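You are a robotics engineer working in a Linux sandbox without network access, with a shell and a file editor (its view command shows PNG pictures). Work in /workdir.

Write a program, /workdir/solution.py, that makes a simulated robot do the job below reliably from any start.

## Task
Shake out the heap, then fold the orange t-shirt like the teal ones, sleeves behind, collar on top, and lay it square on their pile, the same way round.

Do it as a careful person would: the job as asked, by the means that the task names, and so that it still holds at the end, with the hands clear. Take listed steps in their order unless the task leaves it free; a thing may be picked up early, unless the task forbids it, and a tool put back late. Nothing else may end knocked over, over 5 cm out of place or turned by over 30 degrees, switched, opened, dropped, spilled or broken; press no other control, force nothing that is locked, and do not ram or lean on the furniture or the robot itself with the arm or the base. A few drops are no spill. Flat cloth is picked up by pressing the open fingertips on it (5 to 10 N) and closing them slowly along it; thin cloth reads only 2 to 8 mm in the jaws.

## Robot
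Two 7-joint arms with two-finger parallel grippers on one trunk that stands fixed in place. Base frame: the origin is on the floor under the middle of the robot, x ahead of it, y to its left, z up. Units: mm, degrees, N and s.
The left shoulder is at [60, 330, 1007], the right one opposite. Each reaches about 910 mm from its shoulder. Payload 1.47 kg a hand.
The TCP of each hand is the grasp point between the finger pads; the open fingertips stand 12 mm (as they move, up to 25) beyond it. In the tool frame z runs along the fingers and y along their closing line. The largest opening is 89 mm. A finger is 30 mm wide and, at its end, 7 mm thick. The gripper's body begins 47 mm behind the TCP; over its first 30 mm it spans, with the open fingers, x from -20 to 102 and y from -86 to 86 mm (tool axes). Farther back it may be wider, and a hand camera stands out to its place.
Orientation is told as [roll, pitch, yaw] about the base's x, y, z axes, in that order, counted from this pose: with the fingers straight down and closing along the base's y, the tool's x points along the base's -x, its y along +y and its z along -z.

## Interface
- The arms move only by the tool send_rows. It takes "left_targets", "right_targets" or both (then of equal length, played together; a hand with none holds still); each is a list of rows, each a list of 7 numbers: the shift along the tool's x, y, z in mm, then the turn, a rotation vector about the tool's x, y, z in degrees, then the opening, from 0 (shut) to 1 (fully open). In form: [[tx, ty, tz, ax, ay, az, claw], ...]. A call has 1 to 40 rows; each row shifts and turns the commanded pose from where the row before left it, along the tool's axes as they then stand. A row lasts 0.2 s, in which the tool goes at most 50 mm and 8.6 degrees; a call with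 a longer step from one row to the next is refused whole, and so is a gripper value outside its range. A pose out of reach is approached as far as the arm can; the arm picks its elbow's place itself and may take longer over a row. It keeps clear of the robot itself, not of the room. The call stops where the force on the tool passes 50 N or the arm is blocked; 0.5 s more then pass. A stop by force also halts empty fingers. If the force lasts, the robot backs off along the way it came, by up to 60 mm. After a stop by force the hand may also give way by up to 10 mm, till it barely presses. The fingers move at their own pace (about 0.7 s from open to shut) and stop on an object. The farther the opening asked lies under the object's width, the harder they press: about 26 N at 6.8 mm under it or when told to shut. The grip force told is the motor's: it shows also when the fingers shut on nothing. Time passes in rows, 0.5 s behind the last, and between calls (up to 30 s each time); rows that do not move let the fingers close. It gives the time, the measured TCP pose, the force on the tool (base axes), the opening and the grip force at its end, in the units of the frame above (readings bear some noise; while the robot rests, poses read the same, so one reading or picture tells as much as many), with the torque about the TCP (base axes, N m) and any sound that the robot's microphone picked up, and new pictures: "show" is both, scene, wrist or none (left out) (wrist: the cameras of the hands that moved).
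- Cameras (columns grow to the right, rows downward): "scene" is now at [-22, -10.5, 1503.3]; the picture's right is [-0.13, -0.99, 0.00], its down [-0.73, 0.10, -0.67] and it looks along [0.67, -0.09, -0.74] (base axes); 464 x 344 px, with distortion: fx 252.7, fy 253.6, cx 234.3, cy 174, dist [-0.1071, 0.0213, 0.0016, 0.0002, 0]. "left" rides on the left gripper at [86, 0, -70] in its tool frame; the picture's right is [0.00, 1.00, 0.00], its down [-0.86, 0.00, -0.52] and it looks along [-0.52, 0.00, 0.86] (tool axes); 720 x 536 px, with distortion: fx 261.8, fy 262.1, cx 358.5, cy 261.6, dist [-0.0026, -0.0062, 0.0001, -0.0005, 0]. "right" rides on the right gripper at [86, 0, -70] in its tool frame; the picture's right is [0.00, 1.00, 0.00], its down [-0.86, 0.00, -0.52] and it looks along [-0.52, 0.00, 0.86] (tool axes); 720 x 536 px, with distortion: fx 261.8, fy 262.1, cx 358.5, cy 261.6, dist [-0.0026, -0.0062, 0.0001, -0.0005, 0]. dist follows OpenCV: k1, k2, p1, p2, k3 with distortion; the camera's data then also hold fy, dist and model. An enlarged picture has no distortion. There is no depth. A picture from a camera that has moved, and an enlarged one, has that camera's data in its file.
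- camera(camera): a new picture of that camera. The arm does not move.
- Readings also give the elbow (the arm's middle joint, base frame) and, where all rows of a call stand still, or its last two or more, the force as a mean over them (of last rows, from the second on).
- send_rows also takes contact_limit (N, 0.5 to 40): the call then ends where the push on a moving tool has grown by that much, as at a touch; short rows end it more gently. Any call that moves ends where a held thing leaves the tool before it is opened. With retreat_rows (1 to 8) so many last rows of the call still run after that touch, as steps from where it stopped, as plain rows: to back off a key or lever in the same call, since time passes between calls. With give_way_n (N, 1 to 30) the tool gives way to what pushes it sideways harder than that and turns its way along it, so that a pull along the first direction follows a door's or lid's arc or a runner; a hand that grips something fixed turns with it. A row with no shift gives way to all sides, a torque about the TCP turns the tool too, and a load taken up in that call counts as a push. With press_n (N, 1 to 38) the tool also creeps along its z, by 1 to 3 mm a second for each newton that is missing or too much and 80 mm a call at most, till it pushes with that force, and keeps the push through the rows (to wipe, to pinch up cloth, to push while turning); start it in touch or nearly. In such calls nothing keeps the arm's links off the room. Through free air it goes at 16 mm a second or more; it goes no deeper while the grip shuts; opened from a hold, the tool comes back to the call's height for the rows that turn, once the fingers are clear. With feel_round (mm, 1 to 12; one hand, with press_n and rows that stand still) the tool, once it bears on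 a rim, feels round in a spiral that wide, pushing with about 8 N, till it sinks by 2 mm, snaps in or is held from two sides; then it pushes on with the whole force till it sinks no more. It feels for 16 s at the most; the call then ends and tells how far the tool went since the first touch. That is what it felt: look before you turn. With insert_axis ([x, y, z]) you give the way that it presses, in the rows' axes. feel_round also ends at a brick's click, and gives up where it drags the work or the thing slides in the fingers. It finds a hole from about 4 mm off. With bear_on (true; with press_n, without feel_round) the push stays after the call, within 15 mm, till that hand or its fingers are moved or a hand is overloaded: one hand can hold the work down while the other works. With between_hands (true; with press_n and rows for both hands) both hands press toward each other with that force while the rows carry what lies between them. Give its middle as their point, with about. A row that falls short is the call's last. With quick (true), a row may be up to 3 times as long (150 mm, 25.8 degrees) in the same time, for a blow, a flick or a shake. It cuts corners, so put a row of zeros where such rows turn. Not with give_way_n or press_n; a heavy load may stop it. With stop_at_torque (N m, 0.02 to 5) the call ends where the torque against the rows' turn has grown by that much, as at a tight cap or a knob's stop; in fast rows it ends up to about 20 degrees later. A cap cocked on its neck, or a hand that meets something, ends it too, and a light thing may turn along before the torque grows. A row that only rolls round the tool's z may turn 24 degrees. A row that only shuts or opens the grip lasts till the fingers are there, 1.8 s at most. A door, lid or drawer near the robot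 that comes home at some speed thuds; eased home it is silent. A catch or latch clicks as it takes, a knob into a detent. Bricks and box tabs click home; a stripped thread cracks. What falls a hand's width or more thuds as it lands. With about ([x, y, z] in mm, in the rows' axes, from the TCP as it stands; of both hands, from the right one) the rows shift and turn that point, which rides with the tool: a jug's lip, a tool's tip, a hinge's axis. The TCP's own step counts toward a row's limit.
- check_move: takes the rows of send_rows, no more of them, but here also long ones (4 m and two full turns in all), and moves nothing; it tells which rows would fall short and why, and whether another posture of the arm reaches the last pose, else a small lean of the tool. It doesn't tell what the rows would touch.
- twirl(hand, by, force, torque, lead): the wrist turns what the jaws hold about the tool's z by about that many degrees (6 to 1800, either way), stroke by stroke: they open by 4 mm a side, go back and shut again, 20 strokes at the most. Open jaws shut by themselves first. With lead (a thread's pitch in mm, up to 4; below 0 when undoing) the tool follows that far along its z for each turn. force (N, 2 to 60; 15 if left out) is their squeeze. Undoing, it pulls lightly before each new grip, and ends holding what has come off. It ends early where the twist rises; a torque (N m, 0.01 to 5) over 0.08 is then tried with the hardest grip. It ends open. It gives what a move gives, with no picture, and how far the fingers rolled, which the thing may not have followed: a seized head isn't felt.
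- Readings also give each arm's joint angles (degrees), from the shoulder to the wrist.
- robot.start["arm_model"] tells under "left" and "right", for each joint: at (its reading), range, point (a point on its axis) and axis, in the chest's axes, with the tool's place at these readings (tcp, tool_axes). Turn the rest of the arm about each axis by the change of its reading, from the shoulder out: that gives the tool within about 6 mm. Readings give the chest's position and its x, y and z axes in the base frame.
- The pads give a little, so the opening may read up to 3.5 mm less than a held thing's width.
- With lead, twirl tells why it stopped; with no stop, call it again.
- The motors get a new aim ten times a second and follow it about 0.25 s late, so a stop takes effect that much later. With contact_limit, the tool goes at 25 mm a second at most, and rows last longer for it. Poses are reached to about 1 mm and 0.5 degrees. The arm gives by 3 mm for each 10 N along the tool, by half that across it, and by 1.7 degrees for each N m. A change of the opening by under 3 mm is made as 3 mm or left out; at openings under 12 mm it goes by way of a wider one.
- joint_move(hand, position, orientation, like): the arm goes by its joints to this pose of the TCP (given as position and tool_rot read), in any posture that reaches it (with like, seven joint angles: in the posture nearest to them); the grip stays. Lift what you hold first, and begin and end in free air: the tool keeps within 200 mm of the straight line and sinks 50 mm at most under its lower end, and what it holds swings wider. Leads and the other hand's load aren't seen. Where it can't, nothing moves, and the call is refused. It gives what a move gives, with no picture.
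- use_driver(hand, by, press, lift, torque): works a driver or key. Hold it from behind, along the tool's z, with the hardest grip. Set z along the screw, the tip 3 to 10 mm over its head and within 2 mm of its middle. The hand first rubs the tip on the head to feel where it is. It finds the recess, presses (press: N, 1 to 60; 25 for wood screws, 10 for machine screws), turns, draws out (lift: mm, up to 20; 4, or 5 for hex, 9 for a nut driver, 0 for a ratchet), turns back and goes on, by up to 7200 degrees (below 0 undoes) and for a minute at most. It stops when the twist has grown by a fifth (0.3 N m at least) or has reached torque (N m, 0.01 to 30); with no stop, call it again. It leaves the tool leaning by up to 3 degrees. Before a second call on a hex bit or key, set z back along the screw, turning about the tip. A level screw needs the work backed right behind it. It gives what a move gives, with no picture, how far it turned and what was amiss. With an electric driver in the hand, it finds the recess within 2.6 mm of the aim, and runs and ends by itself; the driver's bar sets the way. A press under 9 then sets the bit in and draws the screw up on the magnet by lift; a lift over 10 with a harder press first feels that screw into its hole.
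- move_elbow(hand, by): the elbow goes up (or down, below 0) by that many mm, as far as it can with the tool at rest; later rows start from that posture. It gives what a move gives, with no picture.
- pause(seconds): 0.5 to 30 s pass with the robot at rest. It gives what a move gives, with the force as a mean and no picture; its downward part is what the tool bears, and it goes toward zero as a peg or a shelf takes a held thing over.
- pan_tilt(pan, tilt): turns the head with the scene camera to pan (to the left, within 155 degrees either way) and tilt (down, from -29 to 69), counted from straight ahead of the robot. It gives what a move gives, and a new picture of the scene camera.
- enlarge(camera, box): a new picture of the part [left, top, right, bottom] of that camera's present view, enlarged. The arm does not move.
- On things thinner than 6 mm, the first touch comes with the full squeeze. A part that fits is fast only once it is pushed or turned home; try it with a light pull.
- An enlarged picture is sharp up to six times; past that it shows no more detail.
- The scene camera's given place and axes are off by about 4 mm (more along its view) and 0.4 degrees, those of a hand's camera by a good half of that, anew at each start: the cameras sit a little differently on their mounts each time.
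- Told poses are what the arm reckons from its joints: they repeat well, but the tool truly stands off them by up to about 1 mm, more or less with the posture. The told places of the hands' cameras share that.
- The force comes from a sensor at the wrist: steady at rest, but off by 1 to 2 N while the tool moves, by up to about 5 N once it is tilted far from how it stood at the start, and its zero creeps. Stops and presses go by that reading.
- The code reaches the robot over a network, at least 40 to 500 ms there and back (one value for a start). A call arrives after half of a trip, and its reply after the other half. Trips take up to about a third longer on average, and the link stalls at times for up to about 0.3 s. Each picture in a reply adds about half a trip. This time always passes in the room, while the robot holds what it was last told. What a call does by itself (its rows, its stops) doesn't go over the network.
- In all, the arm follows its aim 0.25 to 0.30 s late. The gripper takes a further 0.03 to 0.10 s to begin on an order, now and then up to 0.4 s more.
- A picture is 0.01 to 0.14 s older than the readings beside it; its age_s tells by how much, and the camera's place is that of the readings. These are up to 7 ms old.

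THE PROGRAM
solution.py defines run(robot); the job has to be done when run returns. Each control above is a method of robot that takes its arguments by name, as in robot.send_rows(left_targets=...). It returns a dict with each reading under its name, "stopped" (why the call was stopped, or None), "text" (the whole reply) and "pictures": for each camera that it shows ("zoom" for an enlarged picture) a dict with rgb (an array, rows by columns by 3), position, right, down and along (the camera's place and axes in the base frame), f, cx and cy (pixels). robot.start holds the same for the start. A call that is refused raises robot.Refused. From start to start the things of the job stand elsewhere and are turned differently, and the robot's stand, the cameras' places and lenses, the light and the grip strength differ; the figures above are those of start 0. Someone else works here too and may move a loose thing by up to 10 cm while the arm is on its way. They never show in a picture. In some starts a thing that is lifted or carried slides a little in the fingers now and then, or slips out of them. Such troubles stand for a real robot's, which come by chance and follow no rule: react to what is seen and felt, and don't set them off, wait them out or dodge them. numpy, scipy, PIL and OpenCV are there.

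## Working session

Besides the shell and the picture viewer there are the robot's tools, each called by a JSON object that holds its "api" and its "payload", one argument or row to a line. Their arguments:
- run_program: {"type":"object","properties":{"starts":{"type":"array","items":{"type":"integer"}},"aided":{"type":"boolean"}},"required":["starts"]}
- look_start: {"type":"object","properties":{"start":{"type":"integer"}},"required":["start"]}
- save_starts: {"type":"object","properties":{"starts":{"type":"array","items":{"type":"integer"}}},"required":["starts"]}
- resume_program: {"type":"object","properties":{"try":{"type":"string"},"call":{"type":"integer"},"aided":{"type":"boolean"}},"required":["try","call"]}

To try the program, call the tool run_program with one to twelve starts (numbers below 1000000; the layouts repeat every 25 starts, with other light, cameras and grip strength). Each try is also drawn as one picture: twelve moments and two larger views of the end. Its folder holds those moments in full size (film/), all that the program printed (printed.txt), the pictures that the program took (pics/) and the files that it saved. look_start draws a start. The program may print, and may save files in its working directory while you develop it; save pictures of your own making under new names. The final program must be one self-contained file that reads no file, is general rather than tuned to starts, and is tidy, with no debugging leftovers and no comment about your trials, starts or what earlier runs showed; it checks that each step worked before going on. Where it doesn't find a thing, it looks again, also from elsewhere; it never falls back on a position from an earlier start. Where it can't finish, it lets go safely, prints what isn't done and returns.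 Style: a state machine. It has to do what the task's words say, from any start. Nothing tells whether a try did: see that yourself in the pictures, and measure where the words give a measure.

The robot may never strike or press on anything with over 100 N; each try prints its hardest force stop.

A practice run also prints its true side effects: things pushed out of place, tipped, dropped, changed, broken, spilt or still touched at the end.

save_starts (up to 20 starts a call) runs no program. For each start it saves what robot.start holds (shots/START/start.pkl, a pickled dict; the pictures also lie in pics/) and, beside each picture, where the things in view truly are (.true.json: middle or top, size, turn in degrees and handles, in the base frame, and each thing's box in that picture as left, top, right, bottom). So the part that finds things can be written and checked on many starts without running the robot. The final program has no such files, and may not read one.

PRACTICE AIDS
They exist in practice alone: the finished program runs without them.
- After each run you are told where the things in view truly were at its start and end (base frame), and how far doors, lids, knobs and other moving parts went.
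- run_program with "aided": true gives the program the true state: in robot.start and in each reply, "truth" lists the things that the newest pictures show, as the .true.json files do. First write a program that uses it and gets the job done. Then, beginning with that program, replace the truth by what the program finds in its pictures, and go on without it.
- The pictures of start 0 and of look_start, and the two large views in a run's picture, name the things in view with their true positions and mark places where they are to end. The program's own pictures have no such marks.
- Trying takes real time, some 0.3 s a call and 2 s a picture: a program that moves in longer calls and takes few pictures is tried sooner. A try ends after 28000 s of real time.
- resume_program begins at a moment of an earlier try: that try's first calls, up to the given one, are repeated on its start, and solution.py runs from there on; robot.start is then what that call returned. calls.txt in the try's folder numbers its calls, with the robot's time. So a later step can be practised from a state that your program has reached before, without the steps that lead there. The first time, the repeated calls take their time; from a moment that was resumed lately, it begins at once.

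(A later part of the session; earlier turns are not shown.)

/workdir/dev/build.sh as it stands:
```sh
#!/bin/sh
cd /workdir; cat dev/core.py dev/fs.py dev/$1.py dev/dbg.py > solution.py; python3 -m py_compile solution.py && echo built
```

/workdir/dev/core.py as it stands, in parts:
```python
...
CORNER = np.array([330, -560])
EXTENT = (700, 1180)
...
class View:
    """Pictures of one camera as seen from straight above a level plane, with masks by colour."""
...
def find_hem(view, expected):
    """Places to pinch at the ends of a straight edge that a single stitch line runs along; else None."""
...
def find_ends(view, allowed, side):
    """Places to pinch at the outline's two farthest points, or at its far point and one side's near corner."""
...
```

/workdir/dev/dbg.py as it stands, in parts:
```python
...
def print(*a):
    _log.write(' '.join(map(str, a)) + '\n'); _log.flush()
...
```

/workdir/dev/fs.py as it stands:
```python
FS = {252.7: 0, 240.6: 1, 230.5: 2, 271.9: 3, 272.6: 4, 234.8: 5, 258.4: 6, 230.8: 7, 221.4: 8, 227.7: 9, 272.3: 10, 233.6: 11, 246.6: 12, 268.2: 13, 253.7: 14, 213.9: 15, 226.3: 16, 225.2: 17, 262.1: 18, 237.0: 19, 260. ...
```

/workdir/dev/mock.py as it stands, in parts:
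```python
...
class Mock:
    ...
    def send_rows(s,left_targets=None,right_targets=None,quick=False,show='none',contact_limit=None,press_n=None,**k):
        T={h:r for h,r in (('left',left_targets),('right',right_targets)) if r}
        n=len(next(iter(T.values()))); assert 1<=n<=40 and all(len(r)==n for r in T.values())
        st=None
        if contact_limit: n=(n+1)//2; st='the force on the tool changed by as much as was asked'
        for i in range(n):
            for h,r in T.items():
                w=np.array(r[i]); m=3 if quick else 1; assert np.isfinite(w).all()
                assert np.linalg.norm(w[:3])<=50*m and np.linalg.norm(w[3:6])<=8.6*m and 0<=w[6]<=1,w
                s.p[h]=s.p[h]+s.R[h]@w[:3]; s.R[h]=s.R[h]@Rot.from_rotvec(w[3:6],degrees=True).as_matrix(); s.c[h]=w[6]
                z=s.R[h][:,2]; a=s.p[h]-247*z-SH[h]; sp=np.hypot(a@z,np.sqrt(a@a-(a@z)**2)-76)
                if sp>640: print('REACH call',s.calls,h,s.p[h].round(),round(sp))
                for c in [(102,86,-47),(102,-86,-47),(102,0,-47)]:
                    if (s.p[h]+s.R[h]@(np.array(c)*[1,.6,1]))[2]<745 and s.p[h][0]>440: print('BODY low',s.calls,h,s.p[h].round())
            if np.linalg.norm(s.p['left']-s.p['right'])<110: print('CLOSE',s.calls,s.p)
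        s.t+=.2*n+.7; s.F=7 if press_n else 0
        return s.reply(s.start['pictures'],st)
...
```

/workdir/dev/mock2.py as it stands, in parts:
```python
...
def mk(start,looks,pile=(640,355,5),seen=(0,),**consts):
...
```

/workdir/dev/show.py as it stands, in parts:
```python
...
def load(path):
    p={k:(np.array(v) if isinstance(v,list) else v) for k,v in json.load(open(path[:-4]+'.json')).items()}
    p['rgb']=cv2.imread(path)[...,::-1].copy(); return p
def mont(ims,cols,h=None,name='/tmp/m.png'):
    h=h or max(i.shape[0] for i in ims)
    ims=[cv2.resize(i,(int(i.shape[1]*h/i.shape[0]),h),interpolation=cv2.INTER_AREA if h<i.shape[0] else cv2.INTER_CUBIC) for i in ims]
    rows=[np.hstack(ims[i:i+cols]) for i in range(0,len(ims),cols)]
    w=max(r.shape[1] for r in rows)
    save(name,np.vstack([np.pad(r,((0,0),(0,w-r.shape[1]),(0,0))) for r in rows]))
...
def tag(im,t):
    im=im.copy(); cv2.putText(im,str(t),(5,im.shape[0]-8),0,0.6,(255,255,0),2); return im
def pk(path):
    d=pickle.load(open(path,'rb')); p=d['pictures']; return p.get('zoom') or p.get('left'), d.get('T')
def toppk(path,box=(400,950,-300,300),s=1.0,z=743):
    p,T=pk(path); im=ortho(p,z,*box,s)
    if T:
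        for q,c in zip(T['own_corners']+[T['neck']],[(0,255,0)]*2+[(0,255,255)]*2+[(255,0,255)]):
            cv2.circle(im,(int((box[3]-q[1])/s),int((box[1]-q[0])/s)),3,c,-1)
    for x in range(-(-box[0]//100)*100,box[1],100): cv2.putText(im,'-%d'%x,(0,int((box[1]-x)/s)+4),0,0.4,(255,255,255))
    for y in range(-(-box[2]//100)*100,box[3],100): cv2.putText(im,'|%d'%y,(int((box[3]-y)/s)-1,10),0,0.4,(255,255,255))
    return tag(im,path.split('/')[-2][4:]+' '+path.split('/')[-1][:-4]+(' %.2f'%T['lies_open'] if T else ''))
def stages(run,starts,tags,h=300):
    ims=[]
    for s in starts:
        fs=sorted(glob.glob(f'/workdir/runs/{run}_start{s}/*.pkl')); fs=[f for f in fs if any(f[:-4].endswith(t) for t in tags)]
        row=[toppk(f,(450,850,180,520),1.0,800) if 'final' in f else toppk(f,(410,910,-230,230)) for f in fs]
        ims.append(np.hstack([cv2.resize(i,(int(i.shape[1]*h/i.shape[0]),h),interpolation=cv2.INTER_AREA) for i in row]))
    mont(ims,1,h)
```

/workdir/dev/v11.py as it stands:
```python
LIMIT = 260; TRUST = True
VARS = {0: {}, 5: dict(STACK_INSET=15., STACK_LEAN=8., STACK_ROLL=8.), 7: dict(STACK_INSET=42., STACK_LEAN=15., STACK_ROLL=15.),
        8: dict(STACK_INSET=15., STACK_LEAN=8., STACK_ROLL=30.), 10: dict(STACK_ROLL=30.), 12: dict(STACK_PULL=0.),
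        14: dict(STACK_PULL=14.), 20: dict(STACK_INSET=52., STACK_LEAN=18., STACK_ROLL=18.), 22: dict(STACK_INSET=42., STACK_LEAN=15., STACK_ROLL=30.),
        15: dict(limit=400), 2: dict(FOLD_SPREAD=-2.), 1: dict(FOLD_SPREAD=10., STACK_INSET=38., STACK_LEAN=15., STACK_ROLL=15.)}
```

```bash
cd /workdir; sed -i 's/n=(n+1)\/\/2; st=/n=min(n,6); st=/' dev/mock.py; cat >> dev/mock2.py <<'EOF'
    mk(2,['011_start2/03_shake_out.pkl','011_start2/04_spread.pkl','011_start15/04_recover.pkl','011_start2/06_shake_out.pkl','011_start15/08_recover.pkl','011_start15/07_shake_out.pkl','011_start7/04_spread.pkl','011_start7/05_tuck.pkl','011_start7/06_tuck.pkl','011_start7/07_final.pkl'],pile=(633,355,0),seen=(0,1))
EOF
sed -i "s/^    mk(0,\['009.*/    pass/" dev/mock2.py; python3 dev/mock2.py 2>&1 | tr '\n' ';'; cat > /tmp/v.py <<'EOF'
import sys; sys.path.insert(0,'/workdir/dev')
import glob,pickle
exec(open('/workdir/dev/core.py').read())
from show import mont, tag
ims=[]
for f in sys.argv[1:]:
    d=pickle.load(open(f,'rb')); p=d['pictures']; v=View([p['left'],p['zoom']],743); T=d['T']; h=find_hem(v,None)
    im=np.uint8(np.clip(v.rgb*1.5,0,255)); P=lambda q:(int(q[1]-CORNER[1]),int(q[0]-CORNER[0]))
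    if h:
        for q in h.corners: cv2.circle(im,P(q),6,(255,255,255),1)
    for q in find_ends(v,np.ones(EXTENT),0): cv2.circle(im,P(q),6,(0,0,255),1)
    ims.append(tag(np.ascontiguousarray(im[80:600,290:840][::-1,::-1]),f[5:]))
mont(ims,4,330)
EOF
python3 /tmp/v.py runs/011_start2/0[346]* runs/011_start15/0[67]* runs/011_start4/04* runs/011_start1/04* runs/011_start3/04*
```

```text
== shake_out;  t 46 calls 24;== spread;  t 73 calls 36;== spread;  t 101 calls 48;== spread;  t 130 calls 60;== shake_out;  t 156 calls 72;== shake_out;  t 191 calls 90;== spread;spread: the shirt does not hang from both hem corners;  t 219 calls 102;== tuck;  t 237 calls 110;== tuck;  t 255 calls 118;== stack;CLOSE 118 {'left': array([647.7,  55.8, 873.4]), 'right': array([639.4, -39.4, 872.6])};CLOSE 119 {'left': array([645.9,  56.2, 837.9]), 'right': array([639.4, -39.4, 837.6])};CLOSE 119 {'left': array([643.6,  56.6, 802.5]), 'right': array([639.4, -39.4, 802.6])};CLOSE 119 {'left': array([643.7,  56.6, 796.5]), 'right': array([639.4, -39.4, 796.6])};CLOSE 119 {'left': array([643.8,  56.6, 790.5]), 'right': array([639.4, -39.4, 790.6])};CLOSE 120 {'left': array([643.8,  56.6, 790.5]), 'right': array([639.4, -39.4, 790.6])};CLOSE 120 {'left': array([643.8,  56.6, 790.5]), 'right': array([639.4, -39.4, 790.6])};CLOSE 120 {'left': array([643.8,  56.6, 790.5]), 'right': array([639.4, -39.4, 790.6])};CLOSE 121 {'left': array([645.2,  56.5, 790.5]), 'right': array([640.8, -39.4, 790.6])};CLOSE 121 {'left': array([646.6,  56.5, 790.5]), 'right': array([642.2, -39.5, 790.6])};CLOSE 121 {'left': array([648. ,  56.4, 790.6]), 'right': array([643.6, -39.5, 790.6])};CLOSE 121 {'left': array([649.4,  56.4, 790.6]), 'right': array([645. , -39.6, 790.6])};CLOSE 121 {'left': array([650.8,  56.3,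 790.6]), 'right': array([646.4, -39.6, 790.6])};CLOSE 122 {'left': array([655.9,  57.7, 808.2]), 'right': array([651.3, -41.3, 808.1])};CLOSE 122 {'left': array([660.7,  59. , 825.8]), 'right': array([656.3, -42.9, 825.6])};CLOSE 122 {'left': array([672.6,  58.8, 852.2]), 'right': array([668.6, -43.3, 851.8])};CLOSE 122 {'left': array([684.6,  58.5, 878.7]), 'right': array([681. , -43.8, 878.1])};CLOSE 122 {'left': array([696.5,  58.2, 905.2]), 'right': array([693.4, -44.2, 904.3])};CLOSE 122 {'left': array([708.4,  57.9, 931.6]), 'right': array([705.8, -44.6, 930.5])};CLOSE 122 {'left': array([716.5,  58. , 956.6]), 'right': array([714.4, -45.2, 955.4])};CLOSE 122 {'left': array([724.6,  58.1, 981.5]), 'right': array([723.1, -45.8, 980.2])};CLOSE 122 {'left': array([ 732.7,   58.1, 1006.4]), 'right': array([ 731.7,  -46.5, 1004.9])};CLOSE 122 {'left': array([ 740.9,   58.2, 1031.1]), 'right': array([ 740.4,  -47.1, 1029.5])};CLOSE 122 {'left': array([ 730.6,   58.6, 1051.2]), 'right': array([ 730.3,  -46.8, 1049.7])};CLOSE 122 {'left': array([ 720.2,   59. , 1071.2]), 'right': array([ 720.2,  -46.5, 1069.9])};CLOSE 122 {'left': array([ 709.9,   59.4, 1091.3]), 'right': array([ 710.1,  -46.3, 1090.1])};CLOSE 122 {'left': array([ 699.5,   59.8, 1111.4]), 'right': array([ 700. ,  -46. , 1110.3])};CLOSE 123 {'left': array([ 682.3,   88.6, 1109.3]), 'right': array([ 682.2,  -17.1, 1108.6])};CLOSE 123 {'left': array([ 664.7,  117.5, 1107.2]), 'right': array([ 664.4,   11.8, 1106.7])};CLOSE 123 {'left': array([ 647.1,  146.4, 1105. ]), 'right': array([ 646.6,   40.7, 1104.9])};CLOSE 123 {'left': array([ 629.5,  175.3, 1102.8]), 'right': array([ 628.8,   69.6, 1103.1])};CLOSE 123 {'left': array([ 611.9,  204.2, 1100.6]), 'right': array([ 611. ,   98.5, 1101.3])};CLOSE 123 {'left':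 array([ 594.3,  233.1, 1098.4]), 'right': array([ 593.2,  127.4, 1099.5])};CLOSE 123 {'left': array([ 576.7,  262. , 1096.3]), 'right': array([ 575.4,  156.3, 1097.7])};CLOSE 123 {'left': array([ 559.2,  290.9, 1094.1]), 'right': array([ 557.6,  185.2, 1095.8])};CLOSE 123 {'left': array([ 541.6,  319.8, 1091.9]), 'right': array([ 539.8,  214.1, 1094. ])};CLOSE 123 {'left': array([ 524. ,  348.7, 1089.7]), 'right': array([ 522. ,  243. , 1092.1])};CLOSE 123 {'left': array([ 506.4,  377.5, 1087.5]), 'right': array([ 504.3,  271.9, 1090.3])};CLOSE 123 {'left': array([ 488.8,  406.4, 1085.3]), 'right': array([ 486.5,  300.8, 1088.4])};CLOSE 124 {'left': array([ 513.6,  404.7, 1083.9]), 'right': array([ 515.4,  299.3, 1084.8])};CLOSE 124 {'left': array([ 538.2,  403. , 1082.2]), 'right': array([ 544.4,  297.9, 1081.1])};CLOSE 124 {'left': array([ 562.7,  401.3, 1080.5]), 'right': array([ 573.5,  296.6, 1077.3])};CLOSE 124 {'left': array([ 587.3,  399.7, 1078.6]), 'right': array([ 602.7,  295.4, 1073.3])};CLOSE 124 {'left': array([ 611.9,  398. , 1076.7]), 'right': array([ 632. ,  294.2, 1069.2])};CLOSE 124 {'left': array([ 636.5,  396.4, 1074.8]), 'right': array([ 661.3,  293.1, 1065. ])};CLOSE 124 {'left': array([ 643.8,  398. , 1068.3]), 'right': array([ 660.4,  294.4, 1059.1])};CLOSE 124 {'left': array([ 651.1,  399.7, 1061.7]), 'right': array([ 659.6,  295.7, 1053.2])};CLOSE 124 {'left': array([ 658.5,  401.4, 1055.1]), 'right': array([ 658.7,  297. , 1047.2])};CLOSE 124 {'left': array([ 659.6,  401.7, 1044.2]), 'right': array([ 659.7,  297.5, 1036.4])};CLOSE 124 {'left': array([ 660.7,  402. , 1033.2]), 'right': array([ 660.7,  298. , 1025.6])};CLOSE 124 {'left': array([ 660.7,  401.8, 1019.1]), 'right': array([ 660.5,  297.9, 1011.8])};CLOSE 124 {'left': array([ 660.8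,  401.7, 1005.1]), 'right': array([660.2, 297.9, 998. ])};CLOSE 124 {'left': array([647.5, 397.7, 992.1]), 'right': array([657.9, 296. , 986. ])};CLOSE 124 {'left': array([634.2, 393.7, 979.1]), 'right': array([655.6, 294.2, 974.1])};CLOSE 124 {'left': array([620.9, 389.7, 966.1]), 'right': array([653.4, 292.3, 962.1])};CLOSE 124 {'left': array([610.7, 385.8, 954.3]), 'right': array([643.2, 288.8, 950.9])};CLOSE 124 {'left': array([600.5, 382. , 942.4]), 'right': array([633.1, 285.4, 939.6])};CLOSE 124 {'left': array([590.4, 378.1, 930.5]), 'right': array([623. , 281.9, 928.3])};CLOSE 124 {'left': array([580.2, 374.3, 918.6]), 'right': array([612.9, 278.5, 917. ])};CLOSE 124 {'left': array([570.1, 370.4, 906.8]), 'right': array([602.6, 274.6, 905.3])};CLOSE 124 {'left': array([559.9, 366.6, 894.9]), 'right': array([592.2, 270.8, 893.6])};CLOSE 124 {'left': array([549.7, 362.7, 883. ]), 'right': array([581.8, 267. , 881.9])};CLOSE 124 {'left': array([539.6, 358.9, 871.1]), 'right': array([571.5, 263.2, 870.2])};CLOSE 124 {'left': array([534.7, 357. , 863.6]), 'right': array([566.5, 261.3, 862.7])};CLOSE 124 {'left': array([529.9, 355.2, 856.1]), 'right': array([561.6, 259.5, 855.3])};CLOSE 124 {'left': array([525.1, 353.3, 848.6]), 'right': array([556.6, 257.7, 847.9])};CLOSE 124 {'left': array([520.2, 351.5, 841.1]), 'right': array([551.6, 255.8, 840.5])};CLOSE 124 {'left': array([515.4, 349.6, 833.6]), 'right': array([546.7, 254. , 833. ])};CLOSE 125 {'left': array([514.1, 349. , 834.5]), 'right': array([545.1, 253.4, 833.7])};CLOSE 125 {'left': array([512.6, 348.4, 835.2]), 'right': array([543.5, 252.9, 834.4])};CLOSE 125 {'left': array([511. , 347.8, 835.8]), 'right': array([542. , 252.3, 835. ])};CLOSE 125 {'left': array([503.5, 345.1, 835.9]), 'right': array([534.5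, 249.5, 835.2])};CLOSE 125 {'left': array([496. , 342.3, 836. ]), 'right': array([526.9, 246.7, 835.4])};CLOSE 125 {'left': array([488.5, 339.5, 836.1]), 'right': array([519.4, 244. , 835.6])};CLOSE 125 {'left': array([480.9, 336.8, 836.1]), 'right': array([511.9, 241.2, 835.8])};CLOSE 125 {'left': array([473.4, 334. , 836.2]), 'right': array([504.4, 238.4, 836. ])};CLOSE 125 {'left': array([472.7, 334.1, 879.7]), 'right': array([504.4, 238.4, 879.5])};CLOSE 125 {'left': array([471.9, 334.3, 923.2]), 'right': array([504.4, 238.4, 923. ])};== inspect;  t 284 calls 128;Not done: the shirt is not square on the pile (44 mm off).;end 286;
```

View /tmp/m.png

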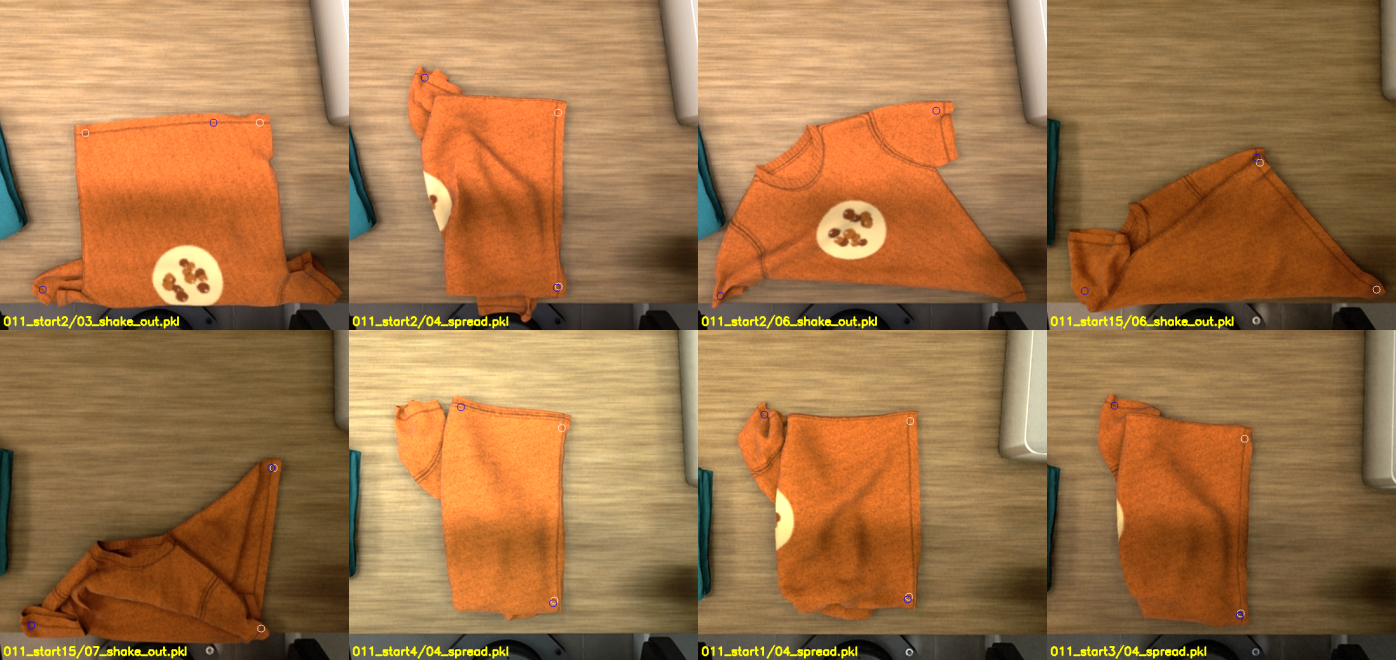

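```bash
cd /workdir; sed -i "s/<110: print('CLOSE'/<60: print('CLOSE'/" dev/mock.py; sed -i 's/STACK_INSET=52\./STACK_INSET=48./' dev/v11.py; dev/build.sh v11
```

```text
built
```

{"api": "run_program", "payload": {
  "starts": [0,5,7,8,10,12,14,20,22,15,2,1],
  "aided": true
}}

```text
start 0: the program ran to its end; ended at 234 s after 94 calls; force stops 0; side effects: none; picture: runs/012_start0/film.png
truly, at the start (base frame, mm): orange t-shirt middle [641.0, -41.0, 772.0], its own corners (two of the hem, then the upper outer ends) [[562.0, -45.0, 741.0], [634.0, -36.0, 741.0], [690.0, -139.0, 741.0], [586.0, 36.0, 741.0]], the middle of its top edge [725.0, -63.0, 745.0], 21% lying open; folded teal t-shirt middle [623.0, 356.0, 771.0], turned -92.0 degrees; folded teal t-shirt middle [633.0, 345.0, 750.0], turned -95.0 degrees
truly, at the end (base frame, mm): orange t-shirt middle [612.0, 372.0, 799.0], its own corners (two of the hem, then the upper outer ends) [[671.0, 458.0, 762.0], [655.0, 340.0, 783.0], [661.0, 342.0, 783.0], [662.0, 377.0, 783.0]], the middle of its top edge [727.0, 376.0, 784.0], 30% lying open; folded teal t-shirt middle [623.0, 356.0, 771.0], turned -92.0 degrees; folded teal t-shirt middle [633.0, 345.0, 750.0], turned -95.0 degrees; washing basket middle [828.0, -340.0, 780.0], turned -168.0 degrees

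start 5: the program ran to its end; ended at 186 s after 74 calls; force stops 0; side effects: none; picture: runs/012_start5/film.png
truly, at the start (base frame, mm): orange t-shirt middle [641.0, -41.0, 772.0], its own corners (two of the hem, then the upper outer ends) [[562.0, -45.0, 741.0], [634.0, -36.0, 741.0], [690.0, -139.0, 741.0], [586.0, 36.0, 741.0]], the middle of its top edge [725.0, -63.0, 745.0], 21% lying open; folded teal t-shirt middle [635.0, 356.0, 771.0], turned -88.0 degrees; folded teal t-shirt middle [646.0, 349.0, 750.0], turned -91.0 degrees
truly, at the end (base frame, mm): orange t-shirt middle [626.0, 353.0, 798.0], its own corners (two of the hem, then the upper outer ends) [[684.0, 411.0, 783.0], [682.0, 282.0, 794.0], [684.0, 345.0, 783.0], [678.0, 369.0, 795.0]], the middle of its top edge [727.0, 344.0, 783.0], 31% lying open; folded teal t-shirt middle [635.0, 356.0, 771.0], turned -88.0 degrees; folded teal t-shirt middle [646.0, 349.0, 750.0], turned -91.0 degrees; washing basket middle [850.0, -337.0, 780.0], turned -175.0 degrees

start 7: the program ran to its end; ended at 165 s after 70 calls; force stops 0; side effects: none; picture: runs/012_start7/film.png
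truly, at the start (base frame, mm): orange t-shirt middle [641.0, -41.0, 772.0], its own corners (two of the hem, then the upper outer ends) [[562.0, -45.0, 741.0], [634.0, -36.0, 741.0], [690.0, -139.0, 741.0], [586.0, 36.0, 741.0]], the middle of its top edge [725.0, -63.0, 745.0], 21% lying open; folded teal t-shirt middle [633.0, 353.0, 771.0], turned -91.0 degrees; folded teal t-shirt middle [643.0, 343.0, 750.0], turned -94.0 degrees
truly, at the end (base frame, mm): orange t-shirt middle [622.0, 354.0, 801.0], its own corners (two of the hem, then the upper outer ends) [[666.0, 436.0, 787.0], [630.0, 299.0, 783.0], [669.0, 297.0, 783.0], [676.0, 369.0, 782.0]], the middle of its top edge [694.0, 366.0, 785.0], 29% lying open; folded teal t-shirt middle [633.0, 353.0, 771.0], turned -91.0 degrees; folded teal t-shirt middle [643.0, 343.0, 750.0], turned -94.0 degrees; washing basket middle [890.0, -333.0, 780.0], turned -177.0 degrees

start 8: the program ran to its end; ended at 179 s after 71 calls; force stops 0; side effects: none; picture: runs/012_start8/film.png
truly, at the start (base frame, mm): orange t-shirt middle [641.0, -41.0, 772.0], its own corners (two of the hem, then the upper outer ends) [[562.0, -45.0, 741.0], [634.0, -36.0, 741.0], [690.0, -139.0, 741.0], [586.0, 36.0, 741.0]], the middle of its top edge [725.0, -63.0, 745.0], 21% lying open; folded teal t-shirt middle [605.0, 353.0, 771.0], turned -97.0 degrees; folded teal t-shirt middle [614.0, 338.0, 750.0], turned -100.0 degrees
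truly, at the end (base frame, mm): orange t-shirt middle [590.0, 356.0, 798.0], its own corners (two of the hem, then the upper outer ends) [[666.0, 416.0, 789.0], [617.0, 300.0, 787.0], [623.0, 330.0, 790.0], [632.0, 373.0, 786.0]], the middle of its top edge [710.0, 341.0, 787.0], 30% lying open; folded teal t-shirt middle [605.0, 353.0, 771.0], turned -97.0 degrees; folded teal t-shirt middle [614.0, 338.0, 750.0], turned -100.0 degrees; washing basket middle [917.0, -344.0, 780.0], turned 180.0 degrees

start 10: the program ran to its end; ended at 168 s after 68 calls; force stops 0; side effects: none; picture: runs/012_start10/film.png
truly, at the start (base frame, mm): orange t-shirt middle [641.0, -41.0, 772.0], its own corners (two of the hem, then the upper outer ends) [[562.0, -45.0, 741.0], [634.0, -36.0, 741.0], [690.0, -139.0, 741.0], [586.0, 36.0, 741.0]], the middle of its top edge [725.0, -63.0, 745.0], 21% lying open
truly, at the end (base frame, mm): orange t-shirt middle [627.0, 348.0, 797.0], its own corners (two of the hem, then the upper outer ends) [[669.0, 465.0, 768.0], [648.0, 265.0, 782.0], [693.0, 260.0, 763.0], [668.0, 430.0, 783.0]], the middle of its top edge [682.0, 362.0, 783.0], 32% lying open; folded teal t-shirt middle [634.0, 354.0, 771.0], turned -86.0 degrees; folded teal t-shirt middle [647.0, 349.0, 750.0], turned -89.0 degrees; washing basket middle [905.0, -336.0, 780.0], turned -170.0 degrees

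start 12: the program ran to its end; ended at 170 s after 72 calls; force stops 0; side effects: none; picture: runs/012_start12/film.png
truly, at the start (base frame, mm): orange t-shirt middle [641.0, -41.0, 772.0], its own corners (two of the hem, then the upper outer ends) [[562.0, -45.0, 741.0], [634.0, -36.0, 741.0], [690.0, -139.0, 741.0], [586.0, 36.0, 741.0]], the middle of its top edge [725.0, -63.0, 745.0], 21% lying open; folded teal t-shirt middle [642.0, 356.0, 771.0], turned -87.0 degrees; folded teal t-shirt middle [653.0, 349.0, 750.0], turned -90.0 degrees
truly, at the end (base frame, mm): orange t-shirt middle [628.0, 369.0, 800.0], its own corners (two of the hem, then the upper outer ends) [[667.0, 444.0, 746.0], [646.0, 334.0, 784.0], [659.0, 353.0, 789.0], [688.0, 424.0, 782.0]], the middle of its top edge [729.0, 353.0, 786.0], 29% lying open; folded teal t-shirt middle [642.0, 356.0, 771.0], turned -87.0 degrees; folded teal t-shirt middle [653.0, 349.0, 750.0], turned -90.0 degrees; washing basket middle [874.0, -323.0, 780.0], turned 174.0 degrees

start 14: the program ran to its end; ended at 193 s after 74 calls; force stops 0; side effects: none; picture: runs/012_start14/film.png
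truly, at the start (base frame, mm): orange t-shirt middle [641.0, -41.0, 772.0], its own corners (two of the hem, then the upper outer ends) [[562.0, -45.0, 741.0], [634.0, -36.0, 741.0], [690.0, -139.0, 741.0], [586.0, 36.0, 741.0]], the middle of its top edge [725.0, -63.0, 745.0], 21% lying open
truly, at the end (base frame, mm): orange t-shirt middle [655.0, 343.0, 796.0], its own corners (two of the hem, then the upper outer ends) [[703.0, 458.0, 773.0], [642.0, 293.0, 783.0], [684.0, 256.0, 772.0], [691.0, 355.0, 793.0]], the middle of its top edge [705.0, 377.0, 783.0], 28% lying open; folded teal t-shirt middle [668.0, 350.0, 771.0], turned -75.0 degrees; folded teal t-shirt middle [681.0, 351.0, 750.0], turned -78.0 degrees; washing basket middle [855.0, -368.0, 780.0], turned 177.0 degrees

start 20: the program ran to its end; ended at 185 s after 69 calls; force stops 0; side effects: none; picture: runs/012_start20/film.png
truly, at the start (base frame, mm): orange t-shirt middle [641.0, -41.0, 772.0], its own corners (two of the hem, then the upper outer ends) [[562.0, -45.0, 741.0], [634.0, -36.0, 741.0], [690.0, -139.0, 741.0], [586.0, 36.0, 741.0]], the middle of its top edge [725.0, -63.0, 745.0], 21% lying open; folded teal t-shirt middle [642.0, 355.0, 771.0], turned -87.0 degrees; folded teal t-shirt middle [653.0, 349.0, 750.0], turned -90.0 degrees
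truly, at the end (base frame, mm): orange t-shirt middle [629.0, 356.0, 800.0], its own corners (two of the hem, then the upper outer ends) [[690.0, 419.0, 787.0], [624.0, 298.0, 783.0], [661.0, 297.0, 783.0], [659.0, 369.0, 783.0]], the middle of its top edge [688.0, 372.0, 783.0], 28% lying open; folded teal t-shirt middle [642.0, 355.0, 771.0], turned -87.0 degrees; folded teal t-shirt middle [653.0, 349.0, 750.0], turned -90.0 degrees; washing basket middle [913.0, -344.0, 780.0], turned -177.0 degrees

start 22: the program ran to its end; ended at 174 s after 73 calls; force stops 0; side effects: none; picture: runs/012_start22/film.png
truly, at the start (base frame, mm): orange t-shirt middle [641.0, -41.0, 772.0], its own corners (two of the hem, then the upper outer ends) [[562.0, -45.0, 741.0], [634.0, -36.0, 741.0], [690.0, -139.0, 741.0], [586.0, 36.0, 741.0]], the middle of its top edge [725.0, -63.0, 745.0], 21% lying open; folded teal t-shirt middle [666.0, 352.0, 771.0], turned -80.0 degrees; folded teal t-shirt middle [679.0, 353.0, 750.0], turned -82.0 degrees
truly, at the end (base frame, mm): orange t-shirt middle [640.0, 353.0, 803.0], its own corners (two of the hem, then the upper outer ends) [[670.0, 427.0, 784.0], [653.0, 344.0, 784.0], [678.0, 351.0, 789.0], [668.0, 373.0, 782.0]], the middle of its top edge [736.0, 354.0, 783.0], 24% lying open; folded teal t-shirt middle [666.0, 352.0, 771.0], turned -80.0 degrees; folded teal t-shirt middle [679.0, 353.0, 750.0], turned -82.0 degrees; washing basket middle [838.0, -330.0, 780.0], turned 180.0 degrees

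start 15: the program ran to its end; ended at 169 s after 72 calls; force stops 0; side effects: none; picture: runs/012_start15/film.png
truly, at the start (base frame, mm): orange t-shirt middle [641.0, -41.0, 772.0], its own corners (two of the hem, then the upper outer ends) [[562.0, -45.0, 741.0], [634.0, -36.0, 741.0], [690.0, -139.0, 741.0], [586.0, 36.0, 741.0]], the middle of its top edge [725.0, -63.0, 745.0], 21% lying open; folded teal t-shirt middle [642.0, 355.0, 771.0], turned -87.0 degrees; folded teal t-shirt middle [653.0, 349.0, 750.0], turned -90.0 degrees
truly, at the end (base frame, mm): orange t-shirt middle [635.0, 349.0, 799.0], its own corners (two of the hem, then the upper outer ends) [[704.0, 430.0, 786.0], [624.0, 291.0, 783.0], [664.0, 272.0, 785.0], [699.0, 400.0, 785.0]], the middle of its top edge [702.0, 366.0, 783.0], 30% lying open; folded teal t-shirt middle [642.0, 355.0, 771.0], turned -87.0 degrees; folded teal t-shirt middle [653.0, 349.0, 750.0], turned -90.0 degrees

start 2: the program ran to its end; ended at 217 s after 88 calls; force stops 0; side effects: none; picture: runs/012_start2/film.png
truly, at the start (base frame, mm): orange t-shirt middle [635.0, -59.0, 772.0], its own corners (two of the hem, then the upper outer ends) [[714.0, -54.0, 741.0], [642.0, -63.0, 741.0], [586.0, 39.0, 741.0], [690.0, -136.0, 741.0]], the middle of its top edge [551.0, -37.0, 745.0], 20% lying open; folded teal t-shirt middle [643.0, 349.0, 771.0], turned -69.0 degrees; folded teal t-shirt middle [655.0, 347.0, 750.0], turned -72.0 degrees
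truly, at the end (base frame, mm): orange t-shirt middle [627.0, 345.0, 793.0], its own corners (two of the hem, then the upper outer ends) [[623.0, 454.0, 742.0], [668.0, 303.0, 783.0], [684.0, 301.0, 792.0], [656.0, 450.0, 783.0]], the middle of its top edge [733.0, 357.0, 785.0], 34% lying open; folded teal t-shirt middle [643.0, 349.0, 771.0], turned -69.0 degrees; folded teal t-shirt middle [655.0, 347.0, 750.0], turned -72.0 degrees; washing basket middle [893.0, -333.0, 780.0], turned -171.0 degrees

start 1: the program ran to its end; ended at 262 s after 103 calls; force stops 0; side effects: none; picture: runs/012_start1/film.png
truly, at the start (base frame, mm): orange t-shirt middle [635.0, -59.0, 772.0], its own corners (two of the hem, then the upper outer ends) [[714.0, -54.0, 741.0], [642.0, -63.0, 741.0], [586.0, 39.0, 741.0], [690.0, -136.0, 741.0]], the middle of its top edge [551.0, -37.0, 745.0], 20% lying open
truly, at the end (base frame, mm): orange t-shirt middle [661.0, 18.0, 745.0], its own corners (two of the hem, then the upper outer ends) [[437.0, 170.0, 755.0], [476.0, -114.0, 761.0], [787.0, -179.0, 751.0], [735.0, 177.0, 741.0]], the middle of its top edge [849.0, 10.0, 742.0], 87% lying open; folded teal t-shirt middle [612.0, 356.0, 771.0], turned -86.0 degrees; folded teal t-shirt middle [626.0, 351.0, 750.0], turned -89.0 degrees
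```

```bash
cd /workdir; cat >> dev/show.py <<'EOF'
def finals(run,starts,h=250,cols=9,extra=('carry','oblique')):
    ims=[]
    for s in starts:
        f=sorted(glob.glob(f'/workdir/runs/{run}_start{s}/*_final.pkl'))
        if not f: continue
        d=pickle.load(open(f[-1],'rb')); P=d['P']; box=(470,820,195,515); im=toppk(f[-1],box,1.0,797)
        if P:
            a=np.radians(P['yaw']+90); u=np.array([np.cos(a),np.sin(a)]); v=np.array([-u[1],u[0]])
            c=[np.array(P['centre'][:2])+i*114.5*u+j*94.5*v for i,j in ((1,1),(1,-1),(-1,-1),(-1,1))]
            cv2.polylines(im,[np.int32([(box[3]-q[1],box[1]-q[0]) for q in c])],True,(0,255,255),1)
        ims.append(im)
        for t in extra:
            g=sorted(glob.glob(f'/workdir/runs/{run}_start{s}/*_{t}.pkl'))
            if g: r=pk(g[-1])[0]['rgb']; w=r.shape[1]; ims.append(np.ascontiguousarray(r[:,w//7:w-w//7]))
    mont(ims,cols,h)
def brief(run,starts):
    for s in starts:
        out=[]
        for l in open(f'/workdir/runs/{run}_start{s}/log.txt'):
            l=l.strip()
            if l.startswith('=='):
                if l.split()[1]!='look': out.append(l.split()[1])
            elif l.startswith('!!'): out.append('['+l[3:150]+']')
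            elif l[0] not in '#T' and not l.startswith(('find_','still','strip','surface','edge','hardest','CARRY')) or l.startswith('The'): out.append('<'+l[:230]+'>')
        print(' '.join(out))
EOF
python3 -c "
import sys; sys.path.insert(0,'dev')
from show import *
S=[5,8,0,10,12,14,15,2,7,22,20,1]; finals('012',S,220); brief('012',S)"
```

```text
<5 {'STACK_INSET': 15.0, 'STACK_LEAN': 8.0, 'STACK_ROLL': 8.0}> survey shake_out spread tuck tuck stack inspect <FINAL {'corners': [[520.0, 436.0, 794.0], [523.0, 270.0, 802.0], [736.0, 246.0, 798.0], [728.0, 461.0, 790.0]], 'top_z': 824.0, 'neck': [727.0, 344.0, 783.0]} ([635.0, 356.0, 771.0], -88.0)> <Not done: the shirt is not square on the pile (24 mm off).>
<8 {'STACK_INSET': 15.0, 'STACK_LEAN': 8.0, 'STACK_ROLL': 30.0}> survey shake_out spread tuck tuck stack inspect <FINAL {'corners': [[492.0, 282.0, 793.0], [697.0, 246.0, 789.0], [709.0, 444.0, 776.0], [508.0, 450.0, 803.0]], 'top_z': 824.0, 'neck': [710.0, 341.0, 787.0]} ([605.0, 353.0, 771.0], -97.0)> <The shirt lies folded on the pile, within 20 mm of its edges.>
<0 {}> survey shake_out spread tuck tuck <tuck: no cloth in the left hand> recover tuck [['left hand out of reach, approached as far as the arm can: row 13 (row 13: the arm would meet the other arm; short by 15.0 mm and 0.0 degrees)']] [['left hand out of reach, approached as far as the arm can: row 1 (row 1: the arm would meet the other arm; short by 18.0 mm and 0.0 degrees)']] [['right hand out of reach, approached as far as the arm can: row 4 (row 4: the arm would meet the other arm; short by 4.0 mm and 1.0 degrees)']] [['left hand out of reach, approached as far as the arm can: row 7 (row 7: the arm would meet the other arm; short by 23.0 mm and 0.0 degrees)']] tuck stack inspect <FINAL {'corners':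 [[508.0, 273.0, 793.0], [701.0, 252.0, 790.0], [715.0, 464.0, 801.0], [511.0, 442.0, 800.0]], 'top_z': 829.0, 'neck': [727.0, 376.0, 784.0]} ([623.0, 356.0, 771.0], -92.0)> <Not done: the shirt is not square on the pile (28 mm off).>
<10 {'STACK_ROLL': 30.0}> survey shake_out spread tuck tuck stack inspect <FINAL {'corners': [[526.0, 443.0, 802.0], [533.0, 251.0, 799.0], [702.0, 245.0, 758.0], [716.0, 482.0, 789.0]], 'top_z': 840.0, 'neck': [682.0, 362.0, 783.0]} ([634.0, 354.0, 771.0], -86.0)> <Not done: the shirt is not square on the pile (34 mm off).>
<12 {'STACK_PULL': 0.0}> survey shake_out spread tuck tuck [['right hand out of reach, approached as far as the arm can: row 14 (row 14: the arm would meet the other arm; short by 7.0 mm and 0.0 degrees)']] stack inspect <FINAL {'corners': [[534.0, 446.0, 787.0], [541.0, 264.0, 790.0], [716.0, 262.0, 793.0], [713.0, 483.0, 760.0]], 'top_z': 842.0, 'neck': [729.0, 353.0, 786.0]} ([642.0, 356.0, 771.0], -87.0)> <Not done: the shirt is not square on the pile (26 mm off).>
<14 {'STACK_PULL': 14.0}> survey shake_out spread tuck tuck stack inspect <FINAL {'corners': [[545.0, 409.0, 807.0], [595.0, 242.0, 799.0], [749.0, 249.0, 755.0], [731.0, 468.0, 783.0]], 'top_z': 832.0, 'neck': [705.0, 377.0, 783.0]} ([668.0, 350.0, 771.0], -75.0)> <Not done: the shirt is not square on the pile (113 mm off).>
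<15 {'limit': 400}> survey shake_out spread tuck tuck [['right hand out of reach, approached as far as the arm can: row 14 (row 14: the arm would meet the other arm; short by 4.0 mm and 0.0 degrees)']] stack inspect <FINAL {'corners': [[537.0, 443.0, 793.0], [550.0, 259.0, 802.0], [715.0, 245.0, 769.0], [740.0, 457.0, 790.0]], 'top_z': 838.0, 'neck': [702.0, 366.0, 783.0]} ([642.0, 355.0, 771.0], -87.0)> <Not done: the shirt is not square on the pile (96 mm off).>
<2 {'FOLD_SPREAD': -2.0}> survey shake_out spread spread tuck [['left hand out of reach, approached as far as the arm can: row 7 (row 7: the arm would meet the other arm; short by 35.0 mm and 0.0 degrees)']] tuck [['left hand out of reach, approached as far as the arm can: row 13 (row 13: the arm would meet the other arm; short by 7.0 mm and 0.0 degrees)']] [['left hand out of reach, approached as far as the arm can: row 6 (row 6: the arm would meet the other arm; short by 35.0 mm and 0.0 degrees)']] [['left hand out of reach, approached as far as the arm can: row 1 (row 1: the arm would meet the other arm; short by 5.0 mm and 0.0 degrees)']] tuck stack inspect <FINAL {'corners': [[509.0, 398.0, 798.0], [569.0, 225.0, 803.0], [746.0, 254.0, 766.0], [663.0, 503.0, 749.0]], 'top_z': 826.0, 'neck': [733.0, 357.0, 785.0]} ([643.0, 349.0, 771.0], -69.0)> <Not done: the shirt is not square on the pile (30 mm off).>
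<7 {'STACK_INSET': 42.0, 'STACK_LEAN': 15.0, 'STACK_ROLL': 15.0}> survey shake_out spread tuck tuck stack inspect <FINAL {'corners': [[529.0, 284.0, 794.0], [724.0, 256.0, 795.0], [729.0, 459.0, 798.0], [528.0, 437.0, 804.0]], 'top_z': 849.0, 'neck': [694.0, 366.0, 785.0]} ([633.0, 353.0, 771.0], -91.0)> <The shirt lies folded on the pile, within 20 mm of its edges.>
<22 {'STACK_INSET': 42.0, 'STACK_LEAN': 15.0, 'STACK_ROLL': 30.0}> survey shake_out spread tuck tuck stack inspect <FINAL {'corners': [[546.0, 416.0, 805.0], [578.0, 248.0, 791.0], [732.0, 289.0, 785.0], [718.0, 462.0, 786.0]], 'top_z': 843.0, 'neck': [736.0, 354.0, 783.0]} ([666.0, 352.0, 771.0], -80.0)> <Not done: the shirt is not square on the pile (78 mm off).>
<20 {'STACK_INSET': 48.0, 'STACK_LEAN': 18.0, 'STACK_ROLL': 18.0}> survey shake_out spread tuck tuck stack inspect <FINAL {'corners': [[532.0, 436.0, 807.0], [549.0, 273.0, 801.0], [732.0, 258.0, 776.0], [733.0, 447.0, 793.0]], 'top_z': 838.0, 'neck': [688.0, 372.0, 783.0]} ([642.0, 355.0, 771.0], -87.0)> <Not done: the shirt is not square on the pile (25 mm off).>
<1 {'FOLD_SPREAD': 10.0, 'STACK_INSET': 38.0, 'STACK_LEAN': 15.0, 'STACK_ROLL': 15.0}> survey shake_out spread <spread: no cloth in the right hand> recover shake_out shake_out shake_out spread <dev time limit>
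```

View /tmp/m.png

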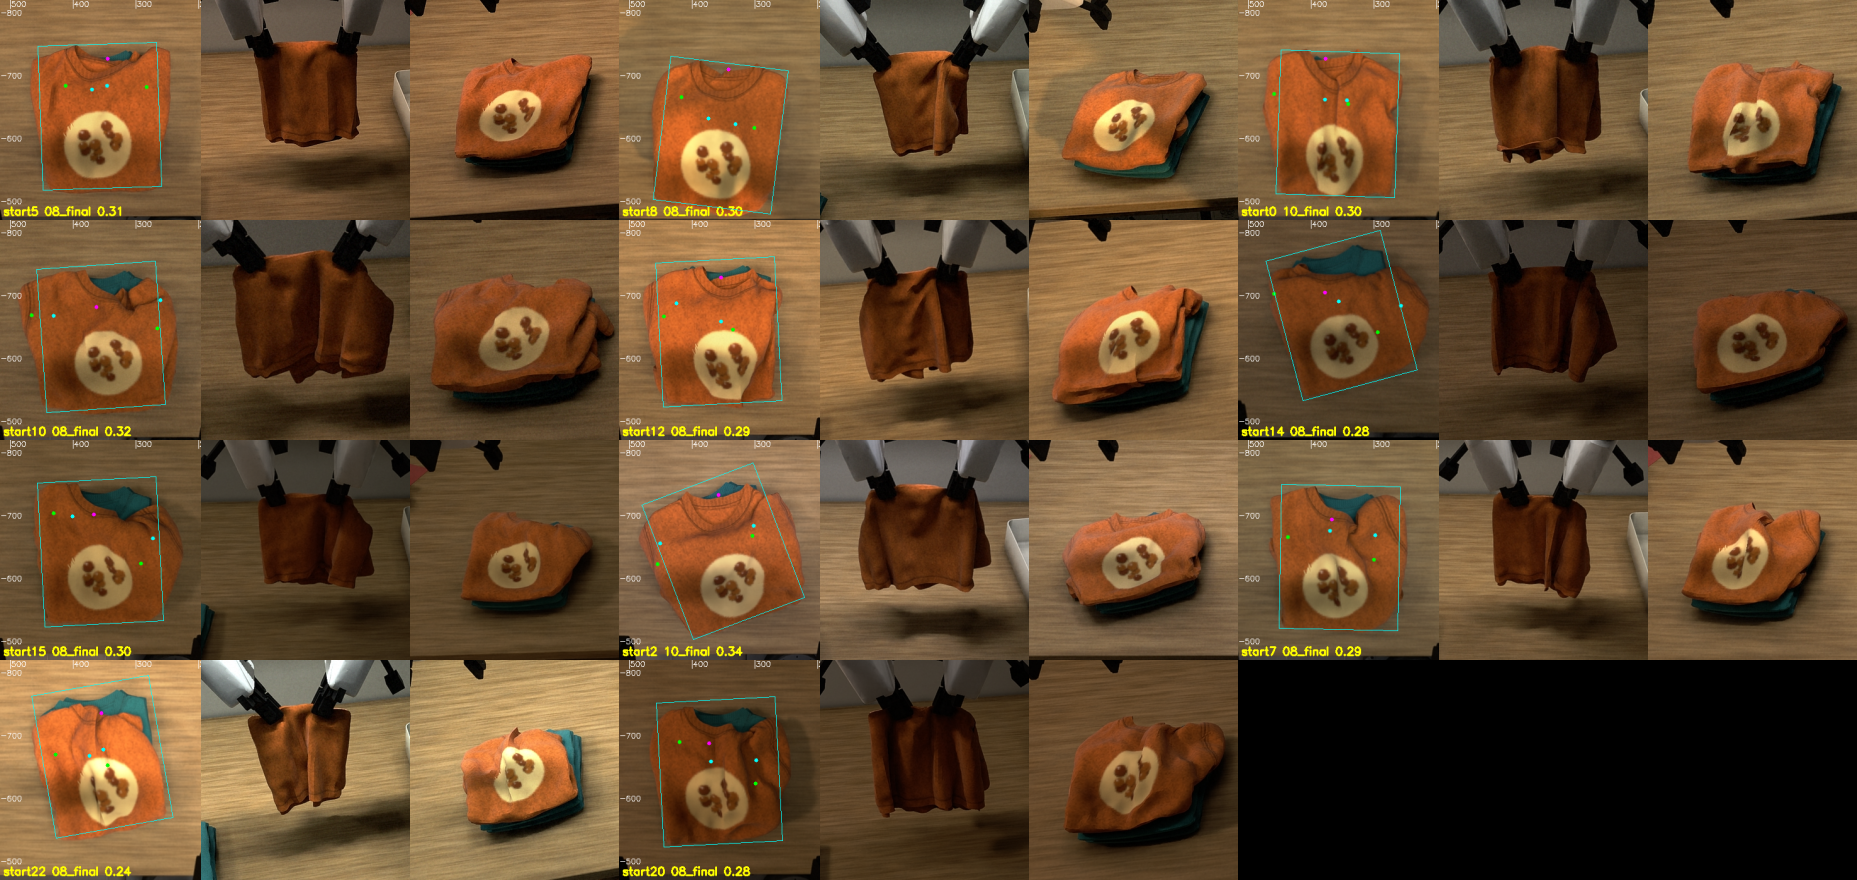

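```bash
cd /workdir; for s in 5 8 12 15 14 2; do echo $s $(grep strip runs/012_start$s/log.txt | tail -1); grep -e "pinch<take<take_fold" runs/012_start$s/log.txt | tail -1 | cut -c30-170;  grep -e "find_pile" runs/012_start$s/log.txt | tail -1; done; python3 - <<'EOF'
import json,numpy as np,glob
for s in range(25):
    P=None
    for f in glob.glob(f'/workdir/shots/{s}/pics/*.true.json'):
        for t in json.load(open(f))['things']:
            if 'teal' in t['name'] and t['centre'][2]>765: P=t
    if not P: print(s,'?',end='; '); continue
    a=np.radians(P['yaw']+90); u=np.array([np.cos(a),np.sin(a)]); v=np.array([-u[1],u[0]]); c=np.array(P['centre'][:2])
    print(s,c,round(P['yaw']+90),round(np.linalg.norm(c+94*u-80*v-(60,-330))),end='; ')
EOF
python3 -c "
import sys; sys.path.insert(0,'/workdir/dev')
from show import *
stages('012',[1,0,2],['shake_out','spread','tuck','recover'],290)"
```

```text
5 strip [-92, -92, -91, -90, -90, -89, -88, -87, -86, -87, -88, -88, -89] [91, 92, 91, 91, 91, 91, 90, 88, 89, 90, 92, 95, 96]
k t=156.2 w=779 l [649, 70, 744] op5.2 F[-2.4, 0.2, 7.3] e210 | r [648, -60, 745] op4.7 F[-0.3, 0.3, 5.5] e-241
   find_pile Pile(frame=Frame(origin=array([676.88, 356.71]), along=array([1.  , 0.07])), length=139.0, width=180.0)
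8 strip [-90, -92, -91, -90, -88, -87, -87, -86, -86, -87, -90, -91, -93] [91, 91, 90, 90, 89, 88, 86, 86, 86, 86, 87, 90, 91]
k t=152.5 w=731 l [651, 72, 745] op6.0 F[-2.0, 0.5, 6.9] e209 | r [652, -52, 745] op4.0 F[-1.4, 0.2, 5.9] e-236
   find_pile Pile(frame=Frame(origin=array([602.46, 350.76]), along=array([ 0.99, -0.16])), length=218.0, width=176.0)
12 strip [-96, -92, -89, -88, -87, -89, -91, -93, -94, -95, -97, -99, -98] [88, 90, 89, 87, 86, 86, 87, 86, 87, 88, 90, 90, 94]
k t=144.4 w=695 l [665, 74, 746] op4.0 F[-1.5, 0.9, 7.9] e231 | r [660, -15, 744] op3.6 F[-0.8, 0.0, 6.5] e-227
   find_pile Pile(frame=Frame(origin=array([687.33, 359.56]), along=array([1.  , 0.08])), length=123.0, width=178.0)
15 strip [-95, -95, -95, -94, -94, -93, -93, -93, -92, -92, -91, -93, -94] [97, 97, 96, 95, 93, 91, 89, 87, 86, 87, 87, 88, 89]
k t=144.6 w=685 l [641, 67, 747] op6.9 F[-1.8, -0.1, 7.9] e219 | r [639, -28, 747] op3.7 F[-0.7, -0.9, 5.3] e-237
   find_pile Pile(frame=Frame(origin=array([675.81, 355.64]), along=array([1.  , 0.06])), length=148.0, width=177.0)
14 strip [-88, -90, -89, -89, -91, -91, -91, -93, -93, -95, -98, -99, -100] [98, 93, 90, 87, 84, 83, 81, 79, 78, 78, 79, 80, 82]
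k t=163.8 w=782 l [661, 37, 746] op6.8 F[-2.6, 0.1, 7.2] e220 | r [661, -47, 746] op4.8 F[-2.0, -0.9, 7.9] e-241
   find_pile Pile(frame=Frame(origin=array([713.87, 363.12]), along=array([0.96, 0.29])), length=129.0, width=180.0)
2 strip [-96, -95, -94, -93, -95, -96, -99, -100, -101, -103, -105, -107, -108] [106, 99, 95, 94, 92, 93, 93, 92, 92, 92, 94, 95, 96]
k t=191.6 w=927 l [646, 63, 746] op5.2 F[-1.9, 0.1, 7.4] e287 | r [647, -44, 746] op5.2 F[-2.5, -0.1, 8.1] e-183
   find_pile Pile(frame=Frame(origin=array([687.31, 365.69]), along=array([0.92, 0.39])), length=116.0, width=174.0)
0 [623. 356.] -2 890; 1 ?; 2 [643. 349.] 21 947; 3 ?; 4 ?; 5 [635. 356.] 2 907; 6 [639. 356.] -2 901; 7 [633. 353.] -1 897; 8 [605. 353.] -7 864; 9 [633. 357.] -2 898; 10 ?; 11 [645. 353.] 1 910; 12 [642. 356.] 3 914; 13 [655. 352.] 4 923; 14 ?; 15 [642. 355.] 3 914; 16 [642. 356.] 3 914; 17 ?; 18 ?; 19 ?; 20 [642. 355.] 3 914; 21 [642. 356.] 3 914; 22 [666. 352.] 10 944; 23 ?; 24 [634. 353.] 1 902; 
```

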